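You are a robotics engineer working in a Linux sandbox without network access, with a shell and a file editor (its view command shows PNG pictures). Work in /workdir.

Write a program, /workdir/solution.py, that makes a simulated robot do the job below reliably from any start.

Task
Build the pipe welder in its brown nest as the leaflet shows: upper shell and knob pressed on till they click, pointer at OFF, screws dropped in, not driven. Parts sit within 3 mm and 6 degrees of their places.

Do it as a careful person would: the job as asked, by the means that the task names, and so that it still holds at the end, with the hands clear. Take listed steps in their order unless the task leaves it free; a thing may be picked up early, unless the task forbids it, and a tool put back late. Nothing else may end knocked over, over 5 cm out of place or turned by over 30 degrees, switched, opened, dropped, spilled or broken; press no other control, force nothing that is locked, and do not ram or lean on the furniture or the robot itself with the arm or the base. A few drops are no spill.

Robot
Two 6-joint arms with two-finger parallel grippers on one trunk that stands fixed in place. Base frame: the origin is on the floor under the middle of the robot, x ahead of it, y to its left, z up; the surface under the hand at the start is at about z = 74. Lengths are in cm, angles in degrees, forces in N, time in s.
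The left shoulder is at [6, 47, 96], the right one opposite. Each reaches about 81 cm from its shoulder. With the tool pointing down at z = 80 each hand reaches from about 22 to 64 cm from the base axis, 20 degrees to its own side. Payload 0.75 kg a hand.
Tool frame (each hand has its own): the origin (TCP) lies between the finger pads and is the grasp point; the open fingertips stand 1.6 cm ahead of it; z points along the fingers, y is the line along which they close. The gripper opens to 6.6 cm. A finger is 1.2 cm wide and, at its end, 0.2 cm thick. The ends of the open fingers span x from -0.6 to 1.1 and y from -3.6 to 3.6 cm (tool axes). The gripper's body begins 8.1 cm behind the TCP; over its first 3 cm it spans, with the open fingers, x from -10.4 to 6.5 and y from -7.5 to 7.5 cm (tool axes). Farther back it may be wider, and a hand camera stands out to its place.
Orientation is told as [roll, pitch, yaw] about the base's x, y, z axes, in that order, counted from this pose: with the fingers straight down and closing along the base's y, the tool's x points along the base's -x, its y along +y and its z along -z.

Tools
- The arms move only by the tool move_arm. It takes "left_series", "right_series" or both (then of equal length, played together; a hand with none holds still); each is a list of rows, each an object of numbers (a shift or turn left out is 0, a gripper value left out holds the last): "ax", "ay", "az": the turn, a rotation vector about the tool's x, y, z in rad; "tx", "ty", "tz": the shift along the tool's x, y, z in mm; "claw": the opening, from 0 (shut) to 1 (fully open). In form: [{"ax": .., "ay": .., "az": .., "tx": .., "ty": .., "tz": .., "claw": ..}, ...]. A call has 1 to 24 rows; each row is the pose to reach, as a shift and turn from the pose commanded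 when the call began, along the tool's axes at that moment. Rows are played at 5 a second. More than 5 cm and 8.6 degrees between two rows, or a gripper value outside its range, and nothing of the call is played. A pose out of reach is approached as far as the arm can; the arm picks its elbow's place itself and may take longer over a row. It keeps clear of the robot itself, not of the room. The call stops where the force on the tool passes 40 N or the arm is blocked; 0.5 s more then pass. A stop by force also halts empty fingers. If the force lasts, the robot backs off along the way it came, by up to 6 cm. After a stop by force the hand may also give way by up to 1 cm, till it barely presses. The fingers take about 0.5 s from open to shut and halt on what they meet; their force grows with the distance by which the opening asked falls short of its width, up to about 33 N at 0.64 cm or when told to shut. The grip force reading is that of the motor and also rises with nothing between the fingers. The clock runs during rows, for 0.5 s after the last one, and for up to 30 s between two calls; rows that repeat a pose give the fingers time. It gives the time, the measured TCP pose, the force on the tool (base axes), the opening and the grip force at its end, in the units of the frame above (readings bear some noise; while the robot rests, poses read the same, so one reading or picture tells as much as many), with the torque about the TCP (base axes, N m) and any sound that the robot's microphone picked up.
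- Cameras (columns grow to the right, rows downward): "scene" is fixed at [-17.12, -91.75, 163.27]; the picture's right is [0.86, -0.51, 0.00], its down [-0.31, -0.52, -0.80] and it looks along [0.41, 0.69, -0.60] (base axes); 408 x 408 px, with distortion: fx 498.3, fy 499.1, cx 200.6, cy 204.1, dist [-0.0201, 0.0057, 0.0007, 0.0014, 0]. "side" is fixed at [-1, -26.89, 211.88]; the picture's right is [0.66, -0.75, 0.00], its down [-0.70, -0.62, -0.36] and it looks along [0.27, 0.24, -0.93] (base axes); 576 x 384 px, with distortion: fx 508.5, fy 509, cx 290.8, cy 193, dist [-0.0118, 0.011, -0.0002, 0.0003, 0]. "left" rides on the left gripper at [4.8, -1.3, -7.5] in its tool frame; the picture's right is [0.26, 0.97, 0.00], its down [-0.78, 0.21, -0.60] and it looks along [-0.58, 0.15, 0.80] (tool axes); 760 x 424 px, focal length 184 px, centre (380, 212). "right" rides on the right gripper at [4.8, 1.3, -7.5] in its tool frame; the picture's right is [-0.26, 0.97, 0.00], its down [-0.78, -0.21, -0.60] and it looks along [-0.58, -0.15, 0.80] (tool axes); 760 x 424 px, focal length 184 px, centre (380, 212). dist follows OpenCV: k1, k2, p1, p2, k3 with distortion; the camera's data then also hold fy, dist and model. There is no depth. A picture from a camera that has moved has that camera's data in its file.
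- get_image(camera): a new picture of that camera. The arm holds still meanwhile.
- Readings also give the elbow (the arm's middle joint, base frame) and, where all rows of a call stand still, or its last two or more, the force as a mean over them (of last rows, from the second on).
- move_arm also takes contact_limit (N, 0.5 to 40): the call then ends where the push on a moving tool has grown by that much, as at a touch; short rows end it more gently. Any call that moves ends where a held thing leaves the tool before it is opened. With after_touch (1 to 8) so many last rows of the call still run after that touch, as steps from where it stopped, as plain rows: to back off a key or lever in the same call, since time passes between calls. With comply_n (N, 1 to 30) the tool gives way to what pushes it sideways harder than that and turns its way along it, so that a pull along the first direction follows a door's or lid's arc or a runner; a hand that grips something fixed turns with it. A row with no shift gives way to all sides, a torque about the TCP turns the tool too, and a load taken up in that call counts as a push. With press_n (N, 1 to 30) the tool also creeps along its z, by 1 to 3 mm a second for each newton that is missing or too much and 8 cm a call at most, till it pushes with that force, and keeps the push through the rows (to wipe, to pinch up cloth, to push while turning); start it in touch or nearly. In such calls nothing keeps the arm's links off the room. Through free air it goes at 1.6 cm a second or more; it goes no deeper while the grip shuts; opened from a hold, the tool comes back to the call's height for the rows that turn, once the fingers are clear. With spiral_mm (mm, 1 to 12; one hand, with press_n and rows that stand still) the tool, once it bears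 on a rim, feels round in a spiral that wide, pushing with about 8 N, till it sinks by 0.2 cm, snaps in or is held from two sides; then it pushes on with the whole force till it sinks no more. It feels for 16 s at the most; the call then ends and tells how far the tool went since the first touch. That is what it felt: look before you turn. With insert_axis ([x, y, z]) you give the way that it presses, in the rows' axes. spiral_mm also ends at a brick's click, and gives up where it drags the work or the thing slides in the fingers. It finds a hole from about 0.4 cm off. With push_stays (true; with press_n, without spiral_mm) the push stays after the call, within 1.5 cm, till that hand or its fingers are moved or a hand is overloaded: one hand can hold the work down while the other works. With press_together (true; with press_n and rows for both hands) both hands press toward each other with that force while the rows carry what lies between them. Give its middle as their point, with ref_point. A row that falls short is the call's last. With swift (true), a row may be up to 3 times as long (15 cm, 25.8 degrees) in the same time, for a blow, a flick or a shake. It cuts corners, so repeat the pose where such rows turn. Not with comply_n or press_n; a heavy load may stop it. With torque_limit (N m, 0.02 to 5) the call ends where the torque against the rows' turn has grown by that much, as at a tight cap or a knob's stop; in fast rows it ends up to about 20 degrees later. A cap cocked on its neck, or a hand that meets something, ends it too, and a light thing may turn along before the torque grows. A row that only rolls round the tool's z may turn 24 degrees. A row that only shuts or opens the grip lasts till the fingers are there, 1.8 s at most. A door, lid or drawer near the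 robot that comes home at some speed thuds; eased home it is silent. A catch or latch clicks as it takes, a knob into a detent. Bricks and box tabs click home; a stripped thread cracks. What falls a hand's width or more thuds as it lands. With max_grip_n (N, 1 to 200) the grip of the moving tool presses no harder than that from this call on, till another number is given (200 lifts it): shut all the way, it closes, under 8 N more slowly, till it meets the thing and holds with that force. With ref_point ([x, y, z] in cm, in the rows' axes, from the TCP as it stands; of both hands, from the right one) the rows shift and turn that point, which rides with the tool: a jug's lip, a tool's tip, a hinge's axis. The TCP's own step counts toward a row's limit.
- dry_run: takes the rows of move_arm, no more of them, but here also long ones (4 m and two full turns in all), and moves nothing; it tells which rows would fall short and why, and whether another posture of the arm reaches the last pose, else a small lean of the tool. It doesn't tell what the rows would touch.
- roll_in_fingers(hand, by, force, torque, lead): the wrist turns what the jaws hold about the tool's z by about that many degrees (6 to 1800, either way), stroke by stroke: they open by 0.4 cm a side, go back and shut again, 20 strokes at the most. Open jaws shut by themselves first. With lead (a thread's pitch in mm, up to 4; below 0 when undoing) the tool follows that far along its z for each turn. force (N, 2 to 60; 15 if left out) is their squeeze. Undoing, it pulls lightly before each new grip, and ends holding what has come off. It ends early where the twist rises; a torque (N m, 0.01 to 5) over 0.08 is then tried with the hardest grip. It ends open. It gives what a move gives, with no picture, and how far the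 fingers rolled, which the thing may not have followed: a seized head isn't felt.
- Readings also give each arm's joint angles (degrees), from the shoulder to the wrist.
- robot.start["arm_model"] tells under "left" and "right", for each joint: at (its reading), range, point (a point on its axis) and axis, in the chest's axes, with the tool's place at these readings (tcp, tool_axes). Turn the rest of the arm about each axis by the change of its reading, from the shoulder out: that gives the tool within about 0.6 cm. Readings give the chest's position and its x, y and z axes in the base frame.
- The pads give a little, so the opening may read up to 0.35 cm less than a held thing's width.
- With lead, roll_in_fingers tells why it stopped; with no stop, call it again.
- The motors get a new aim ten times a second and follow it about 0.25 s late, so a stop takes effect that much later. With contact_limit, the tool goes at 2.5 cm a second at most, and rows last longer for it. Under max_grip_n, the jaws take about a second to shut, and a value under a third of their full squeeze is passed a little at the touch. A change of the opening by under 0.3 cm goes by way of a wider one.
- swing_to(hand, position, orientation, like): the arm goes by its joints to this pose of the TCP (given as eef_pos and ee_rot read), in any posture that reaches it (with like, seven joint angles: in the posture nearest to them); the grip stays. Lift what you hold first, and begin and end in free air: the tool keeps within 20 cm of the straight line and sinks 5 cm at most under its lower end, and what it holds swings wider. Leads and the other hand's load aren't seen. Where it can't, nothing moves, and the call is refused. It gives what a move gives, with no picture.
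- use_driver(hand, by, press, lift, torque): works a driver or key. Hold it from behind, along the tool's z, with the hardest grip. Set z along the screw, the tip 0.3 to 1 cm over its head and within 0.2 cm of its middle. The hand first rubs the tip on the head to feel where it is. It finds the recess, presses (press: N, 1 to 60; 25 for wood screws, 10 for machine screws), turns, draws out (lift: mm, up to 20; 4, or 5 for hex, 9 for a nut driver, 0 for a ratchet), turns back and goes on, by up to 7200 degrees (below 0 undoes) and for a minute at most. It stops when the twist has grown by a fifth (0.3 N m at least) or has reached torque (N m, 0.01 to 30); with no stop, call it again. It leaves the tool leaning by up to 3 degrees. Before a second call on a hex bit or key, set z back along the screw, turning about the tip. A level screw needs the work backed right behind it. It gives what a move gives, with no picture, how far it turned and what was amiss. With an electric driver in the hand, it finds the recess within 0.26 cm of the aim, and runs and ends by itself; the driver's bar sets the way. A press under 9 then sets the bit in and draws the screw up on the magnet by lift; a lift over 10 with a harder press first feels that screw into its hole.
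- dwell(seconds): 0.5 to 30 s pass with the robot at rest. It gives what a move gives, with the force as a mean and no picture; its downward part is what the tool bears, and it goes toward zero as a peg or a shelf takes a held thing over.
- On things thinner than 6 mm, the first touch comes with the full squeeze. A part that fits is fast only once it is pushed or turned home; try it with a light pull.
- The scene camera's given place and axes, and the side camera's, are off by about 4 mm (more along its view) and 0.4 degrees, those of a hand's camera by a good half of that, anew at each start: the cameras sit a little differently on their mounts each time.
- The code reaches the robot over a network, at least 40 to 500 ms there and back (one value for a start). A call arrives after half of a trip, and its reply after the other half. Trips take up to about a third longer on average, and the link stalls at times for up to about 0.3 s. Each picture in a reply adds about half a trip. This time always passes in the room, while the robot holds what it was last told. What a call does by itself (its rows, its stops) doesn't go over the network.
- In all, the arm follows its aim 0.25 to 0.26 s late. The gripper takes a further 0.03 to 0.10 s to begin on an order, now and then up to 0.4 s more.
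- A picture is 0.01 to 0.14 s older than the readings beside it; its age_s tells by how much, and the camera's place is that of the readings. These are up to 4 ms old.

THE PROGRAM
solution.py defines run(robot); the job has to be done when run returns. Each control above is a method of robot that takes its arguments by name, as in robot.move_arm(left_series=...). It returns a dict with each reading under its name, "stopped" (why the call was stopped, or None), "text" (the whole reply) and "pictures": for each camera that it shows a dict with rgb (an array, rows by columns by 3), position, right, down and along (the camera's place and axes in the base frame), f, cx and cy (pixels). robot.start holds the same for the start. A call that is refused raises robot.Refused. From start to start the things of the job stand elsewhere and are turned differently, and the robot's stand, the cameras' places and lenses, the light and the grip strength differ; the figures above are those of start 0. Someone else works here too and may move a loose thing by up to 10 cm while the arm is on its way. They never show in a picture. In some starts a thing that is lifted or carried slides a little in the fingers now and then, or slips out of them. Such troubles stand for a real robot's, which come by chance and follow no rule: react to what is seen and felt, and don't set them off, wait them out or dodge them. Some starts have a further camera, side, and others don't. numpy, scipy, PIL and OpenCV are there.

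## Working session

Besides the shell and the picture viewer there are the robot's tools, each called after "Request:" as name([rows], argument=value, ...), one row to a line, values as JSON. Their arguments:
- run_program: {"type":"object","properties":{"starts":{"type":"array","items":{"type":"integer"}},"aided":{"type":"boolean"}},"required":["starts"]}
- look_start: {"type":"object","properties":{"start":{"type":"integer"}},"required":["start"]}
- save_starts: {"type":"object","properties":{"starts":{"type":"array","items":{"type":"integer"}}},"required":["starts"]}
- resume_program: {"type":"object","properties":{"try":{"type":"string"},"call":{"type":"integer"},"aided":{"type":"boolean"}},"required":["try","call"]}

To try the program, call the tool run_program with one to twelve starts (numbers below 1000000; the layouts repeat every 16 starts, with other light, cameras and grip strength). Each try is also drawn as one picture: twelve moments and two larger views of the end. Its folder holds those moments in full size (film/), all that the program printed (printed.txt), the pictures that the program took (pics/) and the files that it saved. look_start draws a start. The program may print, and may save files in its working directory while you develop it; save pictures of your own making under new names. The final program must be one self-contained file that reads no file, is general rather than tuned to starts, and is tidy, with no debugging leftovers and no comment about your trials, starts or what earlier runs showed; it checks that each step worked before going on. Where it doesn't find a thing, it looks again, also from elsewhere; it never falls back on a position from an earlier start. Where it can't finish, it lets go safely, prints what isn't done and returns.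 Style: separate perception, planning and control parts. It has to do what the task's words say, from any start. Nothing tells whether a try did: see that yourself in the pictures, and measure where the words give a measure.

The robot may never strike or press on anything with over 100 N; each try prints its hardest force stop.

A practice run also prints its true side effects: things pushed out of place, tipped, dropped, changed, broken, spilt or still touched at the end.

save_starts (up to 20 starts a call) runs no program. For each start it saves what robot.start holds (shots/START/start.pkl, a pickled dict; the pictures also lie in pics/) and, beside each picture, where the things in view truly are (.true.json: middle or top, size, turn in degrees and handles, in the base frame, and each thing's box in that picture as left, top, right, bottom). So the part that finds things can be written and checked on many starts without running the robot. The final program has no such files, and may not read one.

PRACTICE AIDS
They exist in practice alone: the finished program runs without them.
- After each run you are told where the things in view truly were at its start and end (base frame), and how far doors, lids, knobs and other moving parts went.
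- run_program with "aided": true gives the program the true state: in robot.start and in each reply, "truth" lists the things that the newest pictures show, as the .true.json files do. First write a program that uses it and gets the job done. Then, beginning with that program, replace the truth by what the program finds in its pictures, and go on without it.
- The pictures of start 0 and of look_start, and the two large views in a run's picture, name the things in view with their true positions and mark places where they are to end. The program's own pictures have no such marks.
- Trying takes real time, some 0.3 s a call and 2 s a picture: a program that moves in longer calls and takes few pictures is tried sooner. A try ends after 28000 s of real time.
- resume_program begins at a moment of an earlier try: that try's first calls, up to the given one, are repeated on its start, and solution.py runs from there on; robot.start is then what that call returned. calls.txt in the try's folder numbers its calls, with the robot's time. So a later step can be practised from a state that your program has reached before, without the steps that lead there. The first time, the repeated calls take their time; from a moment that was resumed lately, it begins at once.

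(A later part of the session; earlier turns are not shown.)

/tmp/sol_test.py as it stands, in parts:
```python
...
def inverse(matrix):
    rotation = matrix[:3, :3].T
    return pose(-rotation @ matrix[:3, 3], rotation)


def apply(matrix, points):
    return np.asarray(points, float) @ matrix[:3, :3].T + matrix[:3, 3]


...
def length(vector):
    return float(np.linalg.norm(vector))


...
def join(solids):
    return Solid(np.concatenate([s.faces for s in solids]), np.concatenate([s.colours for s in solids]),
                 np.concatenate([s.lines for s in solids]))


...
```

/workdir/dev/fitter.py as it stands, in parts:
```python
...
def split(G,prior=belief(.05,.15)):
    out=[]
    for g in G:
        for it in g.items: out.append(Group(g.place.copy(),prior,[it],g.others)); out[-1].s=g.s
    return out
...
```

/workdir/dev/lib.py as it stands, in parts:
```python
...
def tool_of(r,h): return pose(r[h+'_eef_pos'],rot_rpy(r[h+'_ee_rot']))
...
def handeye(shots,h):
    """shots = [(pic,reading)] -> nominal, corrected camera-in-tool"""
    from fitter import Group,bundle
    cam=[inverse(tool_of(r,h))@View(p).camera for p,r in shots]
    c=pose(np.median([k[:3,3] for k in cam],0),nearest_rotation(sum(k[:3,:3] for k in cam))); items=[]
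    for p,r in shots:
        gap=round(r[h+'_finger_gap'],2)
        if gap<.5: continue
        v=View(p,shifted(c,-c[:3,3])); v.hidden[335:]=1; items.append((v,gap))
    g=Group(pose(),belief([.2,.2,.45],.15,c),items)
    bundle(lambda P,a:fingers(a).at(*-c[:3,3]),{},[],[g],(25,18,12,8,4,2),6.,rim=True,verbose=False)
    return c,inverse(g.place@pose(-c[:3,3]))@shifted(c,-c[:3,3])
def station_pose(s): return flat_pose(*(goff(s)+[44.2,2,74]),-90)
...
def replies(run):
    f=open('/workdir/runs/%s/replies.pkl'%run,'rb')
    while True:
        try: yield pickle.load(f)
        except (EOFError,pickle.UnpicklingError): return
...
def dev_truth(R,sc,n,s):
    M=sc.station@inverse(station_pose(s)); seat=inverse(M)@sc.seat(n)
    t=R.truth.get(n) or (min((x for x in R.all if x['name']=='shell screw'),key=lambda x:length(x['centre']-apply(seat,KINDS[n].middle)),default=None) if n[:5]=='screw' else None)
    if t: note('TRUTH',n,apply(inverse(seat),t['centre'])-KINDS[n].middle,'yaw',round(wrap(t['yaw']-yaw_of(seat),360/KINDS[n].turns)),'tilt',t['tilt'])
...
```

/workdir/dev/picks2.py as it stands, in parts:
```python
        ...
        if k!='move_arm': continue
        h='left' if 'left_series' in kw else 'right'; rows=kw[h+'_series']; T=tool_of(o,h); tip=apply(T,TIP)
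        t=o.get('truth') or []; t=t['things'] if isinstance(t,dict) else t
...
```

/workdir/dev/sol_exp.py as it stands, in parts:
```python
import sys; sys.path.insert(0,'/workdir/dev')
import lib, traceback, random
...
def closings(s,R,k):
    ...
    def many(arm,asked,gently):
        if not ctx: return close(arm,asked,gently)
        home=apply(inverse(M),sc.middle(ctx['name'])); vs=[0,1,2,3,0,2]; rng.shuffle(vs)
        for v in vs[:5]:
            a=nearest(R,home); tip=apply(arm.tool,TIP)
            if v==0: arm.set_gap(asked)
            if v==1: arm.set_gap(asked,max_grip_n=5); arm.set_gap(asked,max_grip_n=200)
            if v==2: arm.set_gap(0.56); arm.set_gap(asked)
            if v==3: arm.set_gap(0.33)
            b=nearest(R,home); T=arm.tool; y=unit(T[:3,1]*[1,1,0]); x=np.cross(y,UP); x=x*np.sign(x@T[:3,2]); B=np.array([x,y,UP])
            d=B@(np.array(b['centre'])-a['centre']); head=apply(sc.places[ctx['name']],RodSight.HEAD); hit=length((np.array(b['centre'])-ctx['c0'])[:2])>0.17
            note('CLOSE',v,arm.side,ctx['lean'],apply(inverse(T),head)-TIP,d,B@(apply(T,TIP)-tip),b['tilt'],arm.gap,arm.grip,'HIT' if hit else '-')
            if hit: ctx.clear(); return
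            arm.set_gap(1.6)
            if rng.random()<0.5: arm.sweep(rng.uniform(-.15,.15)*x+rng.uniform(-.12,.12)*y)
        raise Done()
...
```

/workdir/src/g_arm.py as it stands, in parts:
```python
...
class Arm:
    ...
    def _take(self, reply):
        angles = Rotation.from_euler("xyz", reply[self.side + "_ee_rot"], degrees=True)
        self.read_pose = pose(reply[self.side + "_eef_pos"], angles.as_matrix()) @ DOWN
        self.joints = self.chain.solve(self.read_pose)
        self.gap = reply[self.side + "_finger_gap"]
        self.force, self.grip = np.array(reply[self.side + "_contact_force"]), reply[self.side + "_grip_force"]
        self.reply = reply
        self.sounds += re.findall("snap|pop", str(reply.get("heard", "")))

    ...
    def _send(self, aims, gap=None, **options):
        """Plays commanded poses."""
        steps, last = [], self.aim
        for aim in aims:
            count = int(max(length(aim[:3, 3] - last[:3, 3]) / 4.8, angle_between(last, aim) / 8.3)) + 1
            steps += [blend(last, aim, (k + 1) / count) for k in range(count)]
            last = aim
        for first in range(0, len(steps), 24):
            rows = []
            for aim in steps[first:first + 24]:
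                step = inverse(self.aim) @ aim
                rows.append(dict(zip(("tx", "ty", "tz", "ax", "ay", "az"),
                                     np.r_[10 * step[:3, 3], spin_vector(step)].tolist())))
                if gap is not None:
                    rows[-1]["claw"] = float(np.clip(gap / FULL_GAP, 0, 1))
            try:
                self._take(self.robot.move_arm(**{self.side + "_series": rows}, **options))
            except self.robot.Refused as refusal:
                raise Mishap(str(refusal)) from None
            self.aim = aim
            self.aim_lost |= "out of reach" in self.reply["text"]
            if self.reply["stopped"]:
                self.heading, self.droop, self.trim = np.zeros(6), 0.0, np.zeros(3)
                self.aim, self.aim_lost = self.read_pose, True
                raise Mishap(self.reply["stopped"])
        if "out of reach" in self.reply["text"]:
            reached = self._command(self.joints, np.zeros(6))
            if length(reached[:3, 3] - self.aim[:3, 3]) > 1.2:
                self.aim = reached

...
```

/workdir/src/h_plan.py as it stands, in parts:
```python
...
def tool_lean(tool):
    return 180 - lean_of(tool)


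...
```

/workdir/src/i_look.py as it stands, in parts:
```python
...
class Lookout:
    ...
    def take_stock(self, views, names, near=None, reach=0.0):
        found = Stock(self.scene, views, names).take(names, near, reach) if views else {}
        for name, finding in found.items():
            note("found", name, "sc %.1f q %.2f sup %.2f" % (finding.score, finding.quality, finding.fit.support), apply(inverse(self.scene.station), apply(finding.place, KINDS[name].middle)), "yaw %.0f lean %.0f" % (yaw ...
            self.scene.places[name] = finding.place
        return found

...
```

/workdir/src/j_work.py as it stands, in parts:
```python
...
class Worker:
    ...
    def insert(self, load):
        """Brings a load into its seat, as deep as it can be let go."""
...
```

```bash
cd /workdir; cat > /tmp/cl3.py <<'E'
import sys; sys.path.insert(0,'/workdir/dev')
from lib import *
import collections,glob
for run in sorted(glob.glob('/workdir/runs/033_start*')):
    run=run.split('/')[-1]; last={}; D=collections.defaultdict(list)
    if int(run[-2:])%2: continue
    for k,kw,o in replies(run):
        if o is None or k!='move_arm': continue
        h='left' if 'left_series' in kw else 'right'; rows=kw[h+'_series']; c=rows[-1].get('claw'); g=o[h+'_finger_gap']
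        if c is not None and len(rows)==1 and 'max_grip_n' not in kw and last.get(h,0)>1 and c*6.6<1.7:
            D[round(c*6.6,2)].append('%.1f/%.0f/%.2f'%(o['clock']-last['t'],o[h+'_grip_force'],g))
        last[h]=g; last['t']=o['clock']
    print(run)
    for k in (0.08,0.2,0.33,0.56): print('  ',k,' '.join(D[k][:18]))
E
python /tmp/cl3.py
```

```text
033_start68
   0.08 1.2/26/0.42 1.2/26/0.42 1.3/26/0.42 1.3/26/0.42 1.2/26/0.45 1.2/26/0.42 1.3/26/0.42 1.3/26/0.42 1.2/26/0.42 1.7/26/0.42 1.3/26/0.42 1.2/26/0.45 1.3/26/0.45 1.3/26/0.42 1.2/26/0.42 1.3/26/0.42 1.3/26/0.42 1.2/26/0.42
   0.2 
   0.33 1.6/7/0.45 1.2/6/0.45 1.9/10/0.53 1.3/7/0.49 2.0/6/0.45 2.0/9/0.53 2.0/7/0.45 2.0/6/0.45 1.8/7/0.45 2.2/7/0.45 1.3/26/0.42
   0.56 1.3/0/0.59 1.1/0/0.53 1.2/0/0.63 1.2/0/0.63 1.3/0/0.63 1.2/0/0.63 1.3/0/0.63 1.2/0/0.63 1.2/0/0.63 1.3/0/0.63 1.3/0/0.53 1.1/0/0.53 1.2/0/0.63 2.0/1/0.59 1.3/0/0.53 1.2/0/0.63 1.3/0/0.63 1.3/0/0.63
033_start70
   0.08 1.1/34/0.43
   0.2 1.3/14/0.43 1.7/14/0.45 1.7/14/0.45 1.7/14/0.45 1.7/14/0.45 1.6/18/0.48 1.1/33/0.38 1.8/14/0.45 1.5/18/0.48 1.6/18/0.48 1.0/34/0.40 1.8/14/0.45 1.4/15/0.45 1.8/17/0.48 1.5/17/0.48 1.6/15/0.45 1.7/14/0.45 1.7/15/0.45
   0.33 1.1/6/0.48 1.6/6/0.46 1.1/6/0.48 1.7/9/0.51 1.0/7/0.46 1.0/7/0.46 1.7/10/0.51 1.0/6/0.46 1.6/9/0.51 1.4/9/0.50 1.0/7/0.46 1.0/6/0.48 1.7/9/0.51
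   0.56 1.0/0/0.66 1.0/2/0.51 1.1/2/0.51 1.1/1/0.51 1.0/1/0.53 1.0/2/0.56 0.8/0/0.62 1.1/0/0.66 1.0/2/0.51 0.9/3/0.56 1.0/1/0.59 1.0/0/0.54 1.1/2/0.51 1.0/0/0.54 0.8/2/0.51 1.7/1/0.58 5.7/1/0.59 1.0/0/0.54
033_start72
   0.08 1.0/33/0.39 1.0/33/0.41 0.9/33/0.41 1.0/33/0.41 1.0/33/0.41 1.0/33/0.41 1.0/33/0.41 1.0/33/0.41 0.9/33/0.41 1.0/33/0.41 1.0/33/0.41 0.9/33/0.41 0.9/33/0.41 0.9/33/0.41 1.0/33/0.41 1.0/33/0.41 1.0/32/0.46
   0.2 1.7/14/0.44 1.2/14/0.48 1.3/14/0.44 0.9/33/0.41 1.5/14/0.44 1.7/14/0.44 0.9/33/0.44 1.1/14/0.48 0.8/33/0.41 1.7/14/0.44 1.7/15/0.44 1.6/15/0.44 1.7/14/0.44 1.4/15/0.44 1.6/14/0.44 1.7/14/0.44 1.6/14/0.44 1.2/14/0.44
   0.33 1.3/5/0.48 0.9/5/0.44 1.6/9/0.48 1.7/9/0.46 1.6/9/0.46 1.4/9/0.46 1.7/6/0.48 0.8/7/0.48 1.7/8/0.51 1.0/6/0.48 0.9/7/0.48 1.6/9/0.51 1.7/9/0.46 0.9/7/0.48 1.0/6/0.48 1.0/33/0.44 1.0/6/0.48 0.9/7/0.46
   0.56 0.9/0/0.54 1.0/1/0.56 1.3/1/0.53 1.2/0/0.59 0.9/0/0.61 0.8/1/0.54 1.0/0/0.61 1.0/0/0.61 1.0/1/0.53 0.8/0/0.61 1.0/1/0.53 0.9/0/0.61 0.8/2/0.53 1.0/0/0.54 0.9/3/0.56 1.0/0/0.61 1.0/0/0.54 0.8/2/0.53
033_start74
   0.08 1.2/33/0.43 1.2/34/0.43
   0.2 1.4/14/0.46 1.2/33/0.43 1.0/33/0.46 1.7/15/0.49 1.2/33/0.46 1.7/12/0.46 1.9/12/0.43 1.2/11/0.49 1.7/14/0.49 1.0/32/0.46 1.2/32/0.46 1.7/14/0.49 1.0/33/0.46 1.2/33/0.46 1.3/14/0.46 1.2/11/0.43 1.2/12/0.46 1.2/11/0.46
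   0.33 1.5/8/0.49 1.5/9/0.49 1.5/6/0.49 1.1/6/0.49 1.7/8/0.49 1.9/9/0.49 1.7/8/0.49 1.9/8/0.49 1.2/4/0.36 1.0/6/0.49 1.2/5/0.49 1.2/6/0.49 1.9/8/0.49
   0.56 1.1/0/0.66 5.8/1/0.59 5.8/1/0.59 5.8/1/0.59 1.2/2/0.56 1.2/0/0.59 1.0/1/0.56 5.8/1/0.59 1.0/1/0.59 5.8/0/0.59 5.8/1/0.59 1.2/1/0.59 5.8/0/0.59 5.8/1/0.59 1.1/0/0.56 1.2/0/0.53 1.2/0/0.53 1.2/1/0.53
033_start76
   0.08 1.3/26/0.38 1.2/26/0.42 1.2/26/0.38
   0.2 
   0.33 2.0/7/0.45 1.3/5/0.49 1.2/4/0.49 1.2/5/0.49 1.6/0/0.42 2.0/6/0.53 1.1/5/0.49 2.0/7/0.53 1.9/6/0.53 1.3/4/0.49 2.0/5/0.49 1.3/5/0.49 1.1/4/0.49 1.3/5/0.49 1.2/5/0.49 2.0/7/0.53
   0.56 1.1/0/0.53 1.3/0/0.63 1.1/1/0.53 1.3/1/0.53 5.9/1/0.59 1.1/0/0.59 1.2/0/0.59 1.3/0/0.53 1.3/1/0.53 1.2/0/0.59 1.3/2/0.53 1.3/0/0.56 1.1/1/0.59 1.2/1/0.53 1.3/1/0.53 1.2/1/0.59 1.1/0/0.66 1.1/1/0.53
033_start78
   0.08 
   0.2 1.7/16/0.45 1.7/13/0.45 1.8/13/0.45 1.7/14/0.45 1.9/12/0.45 2.0/13/0.45 1.6/16/0.49 1.6/13/0.45 1.5/13/0.45 1.8/12/0.45 1.8/13/0.45 1.6/14/0.45 1.1/30/0.38 1.5/16/0.49 1.7/15/0.49 1.8/13/0.45 1.8/13/0.45 1.4/13/0.45
   0.33 1.1/6/0.49 1.8/9/0.53 1.2/6/0.49 0.9/5/0.49 1.9/9/0.53 1.4/6/0.49 1.1/5/0.49 1.1/6/0.49 1.7/9/0.53 1.2/6/0.49 1.8/9/0.53 1.9/7/0.53 1.9/9/0.53 1.5/7/0.45
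   0.56 1.2/1/0.53 1.2/1/0.53 1.2/1/0.53 1.2/2/0.59 5.8/1/0.59 1.1/0/0.63 1.1/0/0.56 1.1/2/0.53 1.2/0/0.56 1.1/1/0.53 5.8/1/0.59 5.8/1/0.59 1.0/0/0.56 1.1/0/0.66 1.2/1/0.53 1.2/1/0.53 1.2/2/0.53 1.2/1/0.53
```

```bash
cd /workdir; cat > /tmp/cl4.py <<'E'
import sys; sys.path.insert(0,'/workdir/dev')
from lib import *
import collections,glob
rows_=[]
for run in sorted(glob.glob('/workdir/runs/03[123]_start*')):
    run=run.split('/')[-1]; s=int(run.split('start')[1]); last={}; M=inverse(station_pose(s)); prev=None; n=-1
    try: it=list(replies(run))
    except Exception as e: print(run,e); continue
    for k,kw,o in it:
        if o is None: continue
        n+=1
        t=o.get('truth'); t=t['things'] if isinstance(t,dict) else t or []
        S=[apply(M,x['centre']) for x in t if x['name']=='shell screw']
        if k=='move_arm':
            h='left' if 'left_series' in kw else 'right'; rows=kw[h+'_series']; c=rows[-1].get('claw'); g=o[h+'_finger_gap']
            T=M@tool_of(o,h); tip=apply(T,TIP)
            if c is not None and len(rows)==1 and c*6.6<0.4 and prev and S and abs(tip[1]-13.5)<1.5 and abs(tip[0])<8.5 and tip[2]<4.2 and (last.get(h,0)>0.52 or 'max_grip_n' in kw):
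                a=min(prev,key=lambda p:length(p-tip)); b=min(S,key=lambda p:length(p-a)); home=np.array([round(a[0]/3.5)*3.5,13.52,1.76])
                if length((a-home)[:2])<0.12:
                    ang=np.degrees(np.arctan2(abs(T[1,1]),abs(T[0,1]))); hit=length((b-home)[:2])>0.2
                    rows_.append((ang,c*6.6,hit,run[:3]=='033'))
                    if hit: print(run,n,h,'ang %.0f'%ang,'asked %.2f'%(c*6.6),kw.get('max_grip_n'),(b-home).round(2),'toolx',T[:2,0].round(2),'lean %.0f'%tool_lean(T))
            last[h]=g
        prev=S or prev
A=np.array(rows_)
for lo in range(0,90,15):
    m=(A[:,0]>=lo)&(A[:,0]<lo+15)
    print(lo,'shut %d/%d'%(A[m&(A[:,1]<.1),2].sum(),(m&(A[:,1]<.1)).sum()),'mid %d/%d'%(A[m&(A[:,1]>.1)&(A[:,1]<.3),2].sum(),(m&(A[:,1]>.1)&(A[:,1]<.3)).sum()),'soft %d/%d'%(A[m&(A[:,1]>.3),2].sum(),(m&(A[:,1]>.3)).sum()), 'natural',(m&(A[:,3]==0)).sum())
E
python /tmp/cl4.py
```

```text
031_start44 231 right ang 42 asked 0.20 None [ 0.2  -0.22  0.14] toolx [ 0.54 -0.63] lean 34
031_start53 358 left ang 42 asked 0.20 None [0.2  0.18 0.04] toolx [-0.53 -0.64] lean 34
031_start55 281 left ang 44 asked 0.18 None [-0.2  -0.12  0.04] toolx [-0.58 -0.59] lean 34
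032_start58 663 left ang 48 asked 0.19 None [-0.1  -0.22  0.04] toolx [-0.65 -0.55] lean 31
032_start61 839 left ang 49 asked 0.20 None [-0.2  -0.22  0.04] toolx [-0.73 -0.63] lean 15
033_start70 31 left ang 19 asked 0.08 None [0.2  0.18 0.04] toolx [-0.27 -0.79] lean 34
033_start72 228 right ang 15 asked 0.08 None [-0.1  -0.22  0.04] toolx [-0.25 -0.81] lean 32
033_start74 36 left ang 48 asked 0.08 None [-0.3  -0.22  0.04] toolx [-0.65 -0.55] lean 32
033_start74 162 right ang 41 asked 0.20 None [ 0.2  -0.22  0.14] toolx [ 0.54 -0.65] lean 32
033_start74 215 right ang 41 asked 0.20 200 [ 0.3  -0.12  0.04] toolx [ 0.54 -0.66] lean 32
033_start76 52 right ang 27 asked 0.08 None [-0.1   0.18  0.04] toolx [ 0.43 -0.85] lean 18
033_start76 173 right ang 42 asked 0.33 None [ 0.4  -0.22  0.04] toolx [ 0.55 -0.62] lean 34
033_start77 223 left ang 49 asked 0.13 None [-0.1  -0.22  0.04] toolx [-0.7  -0.59] lean 24
033_start78 28 right ang 39 asked 0.08 5 [ 0.2  -0.12  0.04] toolx [ 0.58 -0.75] lean 19
033_start78 173 left ang 44 asked 0.20 None [0.2  0.18 0.14] toolx [-0.56 -0.6 ] lean 35
0 shut 1/14 mid 0/39 soft 0/8 natural 2
15 shut 2/2 mid 0/104 soft 0/12 natural 17
30 shut 1/46 mid 6/294 soft 1/48 natural 54
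45 shut 1/46 mid 3/90 soft 0/13 natural 44
60 shut 0/6 mid 0/30 soft 0/5 natural 1
75 shut 0/0 mid 0/0 soft 0/0 natural 0
```

```bash
cd /workdir; for s in 69 71 73 75 77 79; do echo "=== $s"; grep -E "STEP|DEVDROP|MISHAP|upright|litter|PLAN|grip screw|TRUTH|truth" runs/033_start$s/log.txt | grep -v "shell" | cut -c1-150 | head -44; done
```

```text
=== 69
185 c113 PLAN screw 5 right 0.55 16 0 True 8.97 
198 c124 grip screw 5 0.48 13.50 1.40 
207 c131 DEVDROP [10.79 7.63 7.17] 
209 c133 MISHAP the screw 5 slipped out 
216 c138 upright [0.04] [11.88 7.62 1.38] 0.00 
216 c138 litter 0.28 [9.37 5.76 1.22] 67.02 
225 c142 upright [0.05 0.15 0.04] [13.50 3.46 4.26] 0.00 
225 c142 litter 0.16 [13.63 1.66 5.06] 87.14 
234 c146 upright [-0.03 0.14 -0.03] [7.00 13.52 1.76] 0.00 
234 c146 litter 0.37 [9.10 14.04 0.62] 113.95 
246 c156 upright [0.22 0.15 0.09 0.07 0.00] [23.88 11.62 1.98] 0.00 
246 c156 litter 0.51 [11.16 12.41 0.22] 87.14 
257 c160 upright [0.42] [11.12 12.25 1.38] 0.00 
257 c160 litter 0.74 [11.16 12.43 0.22] 87.14 
257 c160 PLAN screw 5 right 0.55 90 0 False 45.90 
277 c176 grip screw 5 0.40 8.50 6.90 
278 c177 MISHAP stopped in row 3 (right hand): the held thing left the tool; the commanded pose is now the measured one 
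292 c184 upright [0.49] [11.00 12.00 1.38] 0.00 
292 c184 litter 0.70 [11.12 12.50 0.22] 87.14 
292 c184 PLAN screw 5 right 0.55 90 0 False 55.85 
309 c197 grip screw 5 0.40 32.70 1.40 
336 c215 upright [0.07] [24.88 -4.62 1.38] 0.00 
336 c215 litter 0.76 [23.93 -5.20 0.22] 87.14 
336 c215 PLAN screw 5 right 0.55 52 0 True 66.89 
350 c226 grip screw 5 0.48 14.60 1.10 
384 c256 TRUTH screw 5 [0.03 0.02 -0.06] yaw -5 tilt 0 
384 c256 STEP screw 5 True cpu 23.15 
384 c256 PLAN screw 1 left 0.55 32 0 True 17.82 
402 c266 grip screw 1 0.44 11.80 0.70 
408 c272 DEVDROP [-6.63 13.36 5.41] 
410 c274 MISHAP the screw 1 slipped out 
418 c279 upright [-0.00 0.09 -0.01] [-7.00 13.52 1.76] 0.00 
418 c279 litter 0.36 [-8.78 12.43 0.62] 87.14 
431 c284 upright [0.17 0.32 0.19] [3.49 4.93 4.26] 0.02 
431 c284 litter 0.36 [5.26 5.28 4.96] 111.89 
441 c288 upright [-0.05 0.03 -0.07] [-7.00 13.52 1.76] 0.00 
441 c288 litter 0.45 [-9.61 13.49 0.62] 101.57 
453 c298 upright [0.36 0.21 0.29 0.13 -0.03] [3.88 6.00 2.38] 0.00 
453 c298 litter 0.48 [-16.48 6.67 1.23] 60.32 
500 c332 upright [0.07 0.15 0.00 0.02 -0.09] [3.49 4.93 4.26] 0.02 
500 c332 litter 0.65 [-27.04 13.00 3.70] 87.14 
521 c337 upright [0.25] [-25.88 13.00 4.86] 0.00 
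521 c337 litter 0.56 [-26.84 13.91 3.73] 87.14 
521 c337 PLAN screw 1 left 0.55 32 0 True 38.95 
=== 71
129 c77 PLAN screw 1 left 0.55 24 0 True 13.34 
149 c88 grip screw 1 0.47 17.20 0.00 
155 c93 DEVDROP [-7.02 13.45 5.72] 
157 c95 MISHAP the screw 1 slipped out 
165 c100 upright [0.00 0.10 -0.03] [-7.00 13.52 1.76] 0.00 
165 c100 litter 0.78 [-7.99 10.92 0.22] 87.14 
165 c100 PLAN screw 1 left 0.55 90 0 False 46.91 
190 c121 grip screw 1 0.44 14.50 4.80 
226 c141 upright [0.17] [-25.62 -8.00 1.38] 0.00 
226 c141 litter 0.86 [-26.12 -6.88 0.22] 87.14 
226 c141 PLAN screw 1 left 0.55 46 0 True 53.29 
243 c153 grip screw 1 0.49 18.00 3.70 
332 c231 TRUTH screw 1 [-0.10 -0.19 -0.02] yaw 3 tilt 5 
332 c231 STEP screw 1 True cpu 13.04 
332 c231 PLAN screw 2 left 0.55 24 0 True 13.40 
343 c238 grip screw 2 0.44 14.10 0.30 
354 c248 DEVDROP [4.22 -0.06 7.91] 
356 c250 MISHAP the screw 2 slipped out 
365 c255 upright [0.87 0.23 0.22] [4.38 0.00 6.21] 0.00 
365 c255 PLAN screw 2 right 0.55 16 0 True 18.92 
380 c263 grip screw 2 0.47 17.20 0.50 
457 c338 TRUTH screw 2 [-0.01 0.05 -0.07] yaw 5 tilt 0 
457 c338 STEP screw 2 True cpu 16.40 
457 c338 PLAN screw 3 left 0.55 32 0 True 18.39 
477 c349 grip screw 3 0.46 17.70 1.50 
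486 c355 DEVDROP [1.37 2.40 7.28] 
487 c357 MISHAP the screw 3 slipped out 
496 c362 upright [0.15] [-0.75 3.38 2.38] 0.00 
496 c362 litter 0.76 [0.12 3.78 1.22] 87.14 
496 c362 MISHAP no hand can take the screw 3 as it lies 
509 c367 upright [0.20] [-1.25 3.25 2.45] 0.00 
509 c367 litter 0.89 [0.21 3.78 1.22] 87.14 
509 c367 MISHAP no hand can take the screw 3 as it lies 
521 c372 upright [0.20] [-1.12 3.12 2.45] 0.00 
521 c372 litter 0.92 [0.19 3.78 1.22] 87.14 
521 c372 MISHAP no hand can take the screw 3 as it lies 
534 c377 upright [0.21] [-1.25 3.25 2.45] 0.00 
534 c377 litter 0.89 [0.16 3.75 1.22] 87.14 
534 c377 MISHAP no hand can take the screw 3 as it lies 
546 c382 upright [0.22] [-1.12 2.62 2.45] 0.00 
546 c382 litter 0.87 [0.20 3.67 1.22] 87.14 
546 c382 MISHAP no hand can take the screw 3 as it lies 
546 c382 TRUTH screw 3 [1.08 5.09 -0.07] yaw 5 tilt 0 
546 c382 STEP screw 3 False cpu 25.84 
=== 73
185 c108 PLAN screw 2 right 0.55 16 0 True 8.91 
197 c117 grip screw 2 0.45 9.60 0.20 
210 c129 DEVDROP [1.88 0.12 7.75] 
212 c131 MISHAP the screw 2 slipped out 
220 c136 upright [0.71 0.16 0.16] [1.75 0.12 6.23] 0.00 
220 c136 PLAN screw 2 right 0.55 16 0 True 19.03 
231 c144 grip screw 2 0.42 23.00 -0.10 
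256 c169 TRUTH screw 2 [-0.09 0.11 -0.06] yaw 2 tilt 1 
256 c169 STEP screw 2 True cpu 13.24 
256 c169 PLAN screw 3 right 0.55 16 0 True 9.28 
270 c179 grip screw 3 0.45 10.00 0.10 
278 c185 DEVDROP [1.20 2.24 7.08] 
280 c187 MISHAP the screw 3 slipped out 
289 c192 upright [0.19] [1.25 1.25 5.83] 0.00 
289 c192 litter 0.61 [-0.50 0.98 1.22] 87.14 
289 c192 PLAN screw 3 right 0.55 70 0 False 39.19 
306 c203 grip screw 3 0.42 22.30 1.20 
337 c223 upright [0.07] [19.88 -1.88 1.38] 0.00 
337 c223 litter 0.80 [19.88 -2.97 0.22] 87.14 
337 c223 PLAN screw 3 right 0.55 52 0 True 61.75 
353 c236 grip screw 3 0.47 22.30 1.90 
=== 75
204 c114 PLAN screw 3 right 0.55 16 0 True 8.98 
217 c124 grip screw 3 0.46 10.60 1.70 
227 c131 DEVDROP [1.07 2.53 7.35] 
229 c133 MISHAP the screw 3 slipped out 
238 c138 upright [0.21] [1.25 1.25 5.83] 0.00 
238 c138 litter 0.40 [-0.80 3.77 1.22] 87.14 
247 c142 upright [0.12 0.16 0.11] [1.98 -4.88 4.26] 0.00 
247 c142 litter 0.29 [2.56 -5.68 1.22] 87.14 
257 c146 upright [-0.04 0.11 -0.03] [0.00 13.52 1.76] 0.00 
257 c146 litter 0.32 [2.38 13.62 1.90] 87.14 
269 c156 upright [0.28 0.15 0.05 0.08 -0.04] [16.12 6.00 2.38] 0.00 
269 c156 litter 0.66 [-9.04 3.59 1.22] 87.14 
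280 c160 upright [0.20] [-9.88 1.88 2.38] 0.00 
280 c160 litter 0.79 [-9.07 3.55 1.22] 87.14 
280 c160 PLAN screw 3 left 0.30 70 0 False 55.00 
304 c174 grip screw 3 0.10 24.90 0.80 
304 c174 MISHAP the fingers missed the screw 3 
320 c181 upright [0.09] [-10.62 3.25 3.43] 0.00 
320 c181 litter 0.83 [-8.90 3.57 1.22] 87.14 
320 c181 PLAN screw 3 left 0.30 70 0 False 64.62 
343 c195 grip screw 3 0.10 25.20 0.90 
343 c195 MISHAP the fingers missed the screw 3 
359 c202 upright [0.08] [-10.62 3.12 3.43] 0.00 
359 c202 litter 0.85 [-8.91 3.57 1.22] 87.14 
359 c202 PLAN screw 3 left 0.30 70 0 False 75.12 
383 c217 grip screw 3 0.12 24.50 0.30 
383 c217 MISHAP the fingers missed the screw 3 
399 c224 upright [0.13] [-10.62 3.25 3.43] 0.00 
399 c224 litter 0.88 [-8.81 3.60 1.22] 87.14 
399 c224 PLAN screw 3 left 0.30 70 0 False 85.14 
421 c238 grip screw 3 0.10 24.60 1.30 
421 c238 MISHAP the fingers missed the screw 3 
438 c245 upright [0.12] [-10.62 3.12 3.43] 0.00 
438 c245 litter 0.82 [-8.81 3.50 1.22] 87.14 
438 c245 PLAN screw 3 right 0.30 90 0 False 74.37 
466 c263 grip screw 3 0.00 19.60 4.80 
466 c263 MISHAP the fingers missed the screw 3 
466 c263 TRUTH screw 3 [-11.08 8.47 -3.06] yaw -4 tilt 86 
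466 c263 STEP screw 3 False cpu 26.16 
473 c265 PLAN screw 4 right 0.55 16 0 True 8.99 
488 c274 grip screw 4 0.48 13.30 -0.70 
494 c279 DEVDROP [3.49 13.55 6.01] 
496 c281 MISHAP the screw 4 slipped out 
504 c286 upright [0.27 0.72 0.55] [3.50 13.52 1.76] 0.00 
=== 77
143 c88 PLAN screw 4 left 0.55 16 0 True 10.35 
153 c96 grip screw 4 0.44 22.00 0.40 
158 c101 DEVDROP [3.66 13.78 6.14] 
160 c103 MISHAP the screw 4 slipped out 
168 c108 upright [0.03 0.13 -0.03] [3.50 13.52 1.76] 0.00 
168 c108 litter 0.31 [1.07 13.66 1.90] 87.14 
176 c112 upright [0.09 0.13 0.06] [4.88 -4.99 4.26] 0.00 
176 c112 litter 0.45 [3.42 -4.90 5.06] 87.14 
186 c116 upright [-0.01 0.08 0.00] [3.50 13.52 1.76] 0.00 
186 c116 litter 0.38 [1.07 13.86 1.90] 87.14 
197 c126 upright [0.40 0.09 -0.04] [-6.87 13.25 3.06] 0.00 
197 c126 litter 0.72 [2.44 9.62 0.22] 87.14 
208 c130 upright [0.04] [1.50 10.25 1.38] 0.00 
208 c130 litter 0.84 [2.43 9.66 0.22] 87.14 
208 c130 PLAN screw 4 left 0.55 70 0 False 51.29 
236 c154 grip screw 4 0.41 21.80 5.50 
268 c173 upright [0.16] [-21.25 -3.88 1.38] 0.00 
268 c173 litter 0.92 [-21.72 -2.75 0.22] 87.14 
268 c173 PLAN screw 4 left 0.55 46 0 True 53.59 
287 c187 grip screw 4 0.51 11.20 7.90 
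318 c215 TRUTH screw 4 [-0.08 -0.04 -0.05] yaw 0 tilt 0 
318 c215 STEP screw 4 True cpu 17.87 
318 c215 PLAN screw 5 left 0.55 24 0 True 13.37 
330 c223 grip screw 5 0.48 11.30 -0.30 
337 c231 MISHAP stopped in row 1 (left hand): the held thing left the tool; the commanded pose is now the measured one 
347 c237 upright [0.53 0.77 0.65] [7.00 13.52 1.76] 0.00 
347 c237 PLAN screw 5 left 0.55 24 0 True 23.38 
360 c246 grip screw 5 0.37 6.80 0.30 
363 c249 MISHAP stopped in row 1 (left hand): the force on the tool passed its limit at 40 N (the readings are from after the stop); the commanded pos
374 c256 upright [0.34 0.22 0.59] [6.20 13.42 2.21] 0.00 
374 c256 PLAN screw 5 left 0.55 24 0 True 33.29 
387 c265 grip screw 5 0.51 13.80 1.10 
392 c270 MISHAP stopped in row 1 (left hand): the held thing left the tool; the commanded pose is now the measured one 
402 c276 upright [0.42 0.19 0.57] [6.20 13.52 2.01] 0.00 
402 c276 PLAN screw 5 left 0.55 24 0 True 43.29 
414 c285 MISHAP stopped in row 1 (left hand): the force on the tool passed its limit at 40 N (the readings are from after the stop); the commanded pos
425 c292 upright [0.40 0.21 0.52] [6.30 13.52 2.21] 0.00 
425 c292 litter 0.45 [7.52 13.74 1.90] 87.14 
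438 c297 upright [0.04 0.16 0.05] [13.59 3.36 4.25] 0.04 
438 c297 litter 0.26 [13.04 4.12 4.98] 72.70 
450 c307 upright [0.60 0.19 0.13 0.10 0.55] [6.38 13.25 3.06] 0.00 
461 c311 upright [0.57 0.17 0.52] [6.62 13.25 3.06] 0.00 
461 c311 PLAN screw 5 left 0.55 40 0 True 52.88 
479 c322 grip screw 5 0.48 11.90 -0.30 
=== 79
157 c89 PLAN screw 5 right 0.55 24 0 True 13.65 
171 c99 grip screw 5 0.44 14.80 -0.20 
183 c109 DEVDROP [12.03 3.49 7.83] 
186 c111 MISHAP the screw 5 slipped out 
195 c116 upright [0.74 0.18 0.12] [12.12 3.50 6.20] 0.00 
195 c116 PLAN screw 5 right 0.55 16 0 True 18.93 
205 c123 grip screw 5 0.44 14.40 0.40 
233 c148 TRUTH screw 5 [-0.10 0.15 -0.04] yaw 3 tilt 0 
233 c148 STEP screw 5 True cpu 9.13 
233 c148 PLAN screw 1 left 0.55 24 0 True 13.35 
254 c159 grip screw 1 0.47 17.60 -0.40 
263 c166 DEVDROP [-0.47 8.31 7.02] 
265 c168 MISHAP the screw 1 slipped out 
274 c173 upright [0.35] [-0.38 8.38 1.38] 0.00 
274 c173 litter 0.33 [-0.29 9.04 0.22] 87.14 
283 c177 upright [-0.02 0.22 0.07] [3.53 4.95 4.24] 0.02 
283 c177 litter 0.40 [5.74 4.40 5.24] 94.35 
293 c181 upright [0.00 0.08 -0.03] [-7.00 13.52 1.76] 0.00 
293 c181 litter 0.36 [-8.85 14.03 0.62] 87.14 
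306 c191 upright [0.54 0.18 0.04 0.07 -0.03] [-0.38 8.38 1.38] 0.00 
306 c191 litter 0.45 [-9.70 13.56 0.62] 107.76 
353 c224 upright [0.35 0.13 0.01 0.07 0.00] [22.25 32.25 1.38] 0.00 
353 c224 litter 0.58 [-28.58 7.10 3.90] 87.14 
374 c229 upright [0.03] [-30.00 9.00 5.06] 0.00 
374 c229 litter 0.46 [-28.31 5.46 3.90] 87.14 
420 c262 upright [0.32 0.14 0.01 0.07 0.00] [22.25 30.62 1.38] 0.00 
420 c262 litter 0.57 [-27.43 4.06 3.90] 87.14 
440 c267 upright [0.20] [-28.12 3.38 5.09] 0.00 
440 c267 litter 0.52 [-28.61 5.64 3.90] 87.14 
440 c267 PLAN screw 1 left 0.55 40 0 True 45.16 
459 c281 MISHAP the fingers don't get round the screw 1 
471 c287 upright [0.39] [-29.88 3.50 5.09] 0.00 
471 c287 litter 0.51 [-28.12 3.84 4.21] 78.88 
471 c287 PLAN screw 1 left 0.55 24 0 True 34.85 
495 c303 grip screw 1 0.13 0.10 6.00 
495 c303 MISHAP the fingers missed the screw 1 
509 c310 upright [0.18] [-28.25 3.38 5.09] 0.00 
509 c310 litter 0.58 [-29.41 3.75 3.93] 74.76 
509 c310 PLAN screw 1 left 0.55 24 0 True 50.06 
531 c327 grip screw 1 0.16 0.10 6.30 
531 c327 MISHAP the fingers missed the screw 1 
544 c333 upright [0.12] [-30.63 4.00 5.09] 0.00 
544 c333 litter 0.61 [-28.95 3.34 4.28] 69.09 
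544 c333 PLAN screw 1 left 0.55 24 0 True 52.93 
```

```bash
cd /workdir; awk '$1>=353' runs/033_start73/log.txt | grep -v " look " | cut -c1-170 | head -70
```

```text
353 c236 grip screw 3 0.47 22.30 1.90 
356 c240 out [0.00 -0.02 1.49] [3.50 2.00 -4.30] 0.49 12.20 
363 c243 rod 0.49 [0.05 0.11] 1.29 5.33 #28
365 c245 measure upper shell 0.36 202 [0.3 0.1 0.1|0.0 -0.0 0.1] #29
382 c264 TRY screw 3 no [-0.25 0.56] (-1.0 -0.1 9.5 F1) 
396 c277 stood (-0.5 0.2 11.1 F2) 0.88 
399 c281 rod 0.49 [0.05 0.13] 1.23 6.68 #30
401 c283 measure upper shell 0.48 168 [-0.0 0.0 0.0|-0.0 -0.0 -0.0] #31
419 c302 TRY screw 3 no [1.97 -0.80] (0.7 2.0 9.4 F1) 
432 c315 stood (1.2 2.8 -0.5 F3) 1.87 
436 c319 rod 0.49 [0.00 0.12] 1.08 6.93 #32
438 c321 measure upper shell 0.41 205 [0.1 -0.0 0.0|0.0 -0.0 0.0] #33
456 c340 TRY screw 3 no [-1.13 -0.12] (0.0 -1.1 10.0 F2) 
469 c353 stood (0.1 -0.8 12.0 F1) 4.35 
473 c357 rod 0.49 [0.10 0.08] 1.34 5.76 #34
475 c359 measure upper shell 0.47 146 [-0.1 -0.0 -0.1|0.0 0.0 0.0] #35
492 c378 TRY screw 3 no [-2.65 1.66] (-1.6 -2.7 10.0 F2) 
506 c391 stood (-2.5 -2.3 12.0 F1) 1.56 
509 c395 rod 0.49 [-0.02 0.13] 1.23 6.78 #36
511 c397 measure upper shell 0.36 203 [0.1 0.1 0.0|0.0 -0.0 -0.0] #37
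529 c416 TRY screw 3 no [0.73 -0.99] (0.9 0.7 10.1 F1) 
542 c429 stood (1.7 0.9 9.0 F2) 2.11 
546 c433 rod 0.49 [0.07 0.13] 1.19 6.87 #38
548 c435 measure upper shell 0.42 177 [0.0 0.0 0.1|-0.0 -0.0 0.0] #39
565 c453 TRY screw 3 no [4.12 0.96] (-1.0 4.1 3.6 F0) 
575 c463 stood (1.3 10.9 -2.7 F6) 3.39 
578 c466 rod 0.49 [-0.27 0.20] 0.50 5.45 #40
581 c468 measure upper shell 0.55 163 [-0.0 0.1 -0.1|0.0 0.0 -0.2] #41
601 c487 TRY screw 3 no [-0.12 1.00] (-1.2 -0.1 9.1 F1) 
613 c499 stood (-1.5 0.2 8.7 F1) 4.16 
616 c502 rod 0.49 [0.00 0.19] 0.94 12.25 #42
618 c504 measure upper shell 0.54 188 [0.1 0.0 -0.0|-0.0 -0.0 -0.1] #43
640 c523 TRY screw 3 no [0.22 0.37] (-0.3 0.1 32.4 F1) 
654 c536 stood (0.2 1.1 15.0 F3) 2.46 
657 c539 rod 0.49 [0.09 0.25] 0.91 12.56 #44
659 c541 measure upper shell 0.55 174 [0.0 0.0 -0.0|-0.0 -0.0 0.0] #45
681 c560 TRY screw 3 no [-1.26 0.53] (-2.2 -1.9 31.7 F1) 
694 c573 stood (-0.7 -0.6 15.5 F2) 2.16 
697 c576 rod 0.45 [0.16 0.22] 1.14 11.57 #46
700 c578 measure upper shell 0.51 220 [0.0 -0.2 0.0|0.0 0.0 -0.0] #47
722 c597 TRY screw 3 no [-2.74 1.57] (-2.5 -2.5 28.6 F2) 
735 c610 stood (-1.0 -2.4 12.2 F2) 1.40 
738 c613 rod 0.45 [0.25 0.21] 1.21 11.66 #48
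741 c615 measure upper shell 0.56 194 [0.1 0.2 -0.0|-0.0 0.0 -0.0] #49
762 c634 TRY screw 3 no [1.43 -0.46] (1.2 1.4 33.2 F2) 
776 c647 stood (-0.1 2.2 16.7 F2) 2.65 
779 c650 rod 0.45 [0.18 0.21] 1.05 12.28 #50
781 c652 measure upper shell 0.51 192 [-0.1 -0.0 -0.0|-0.0 -0.0 0.1] #51
803 c671 TRY screw 3 no [-2.82 1.64] (-1.7 -2.9 31.9 F1) 
```

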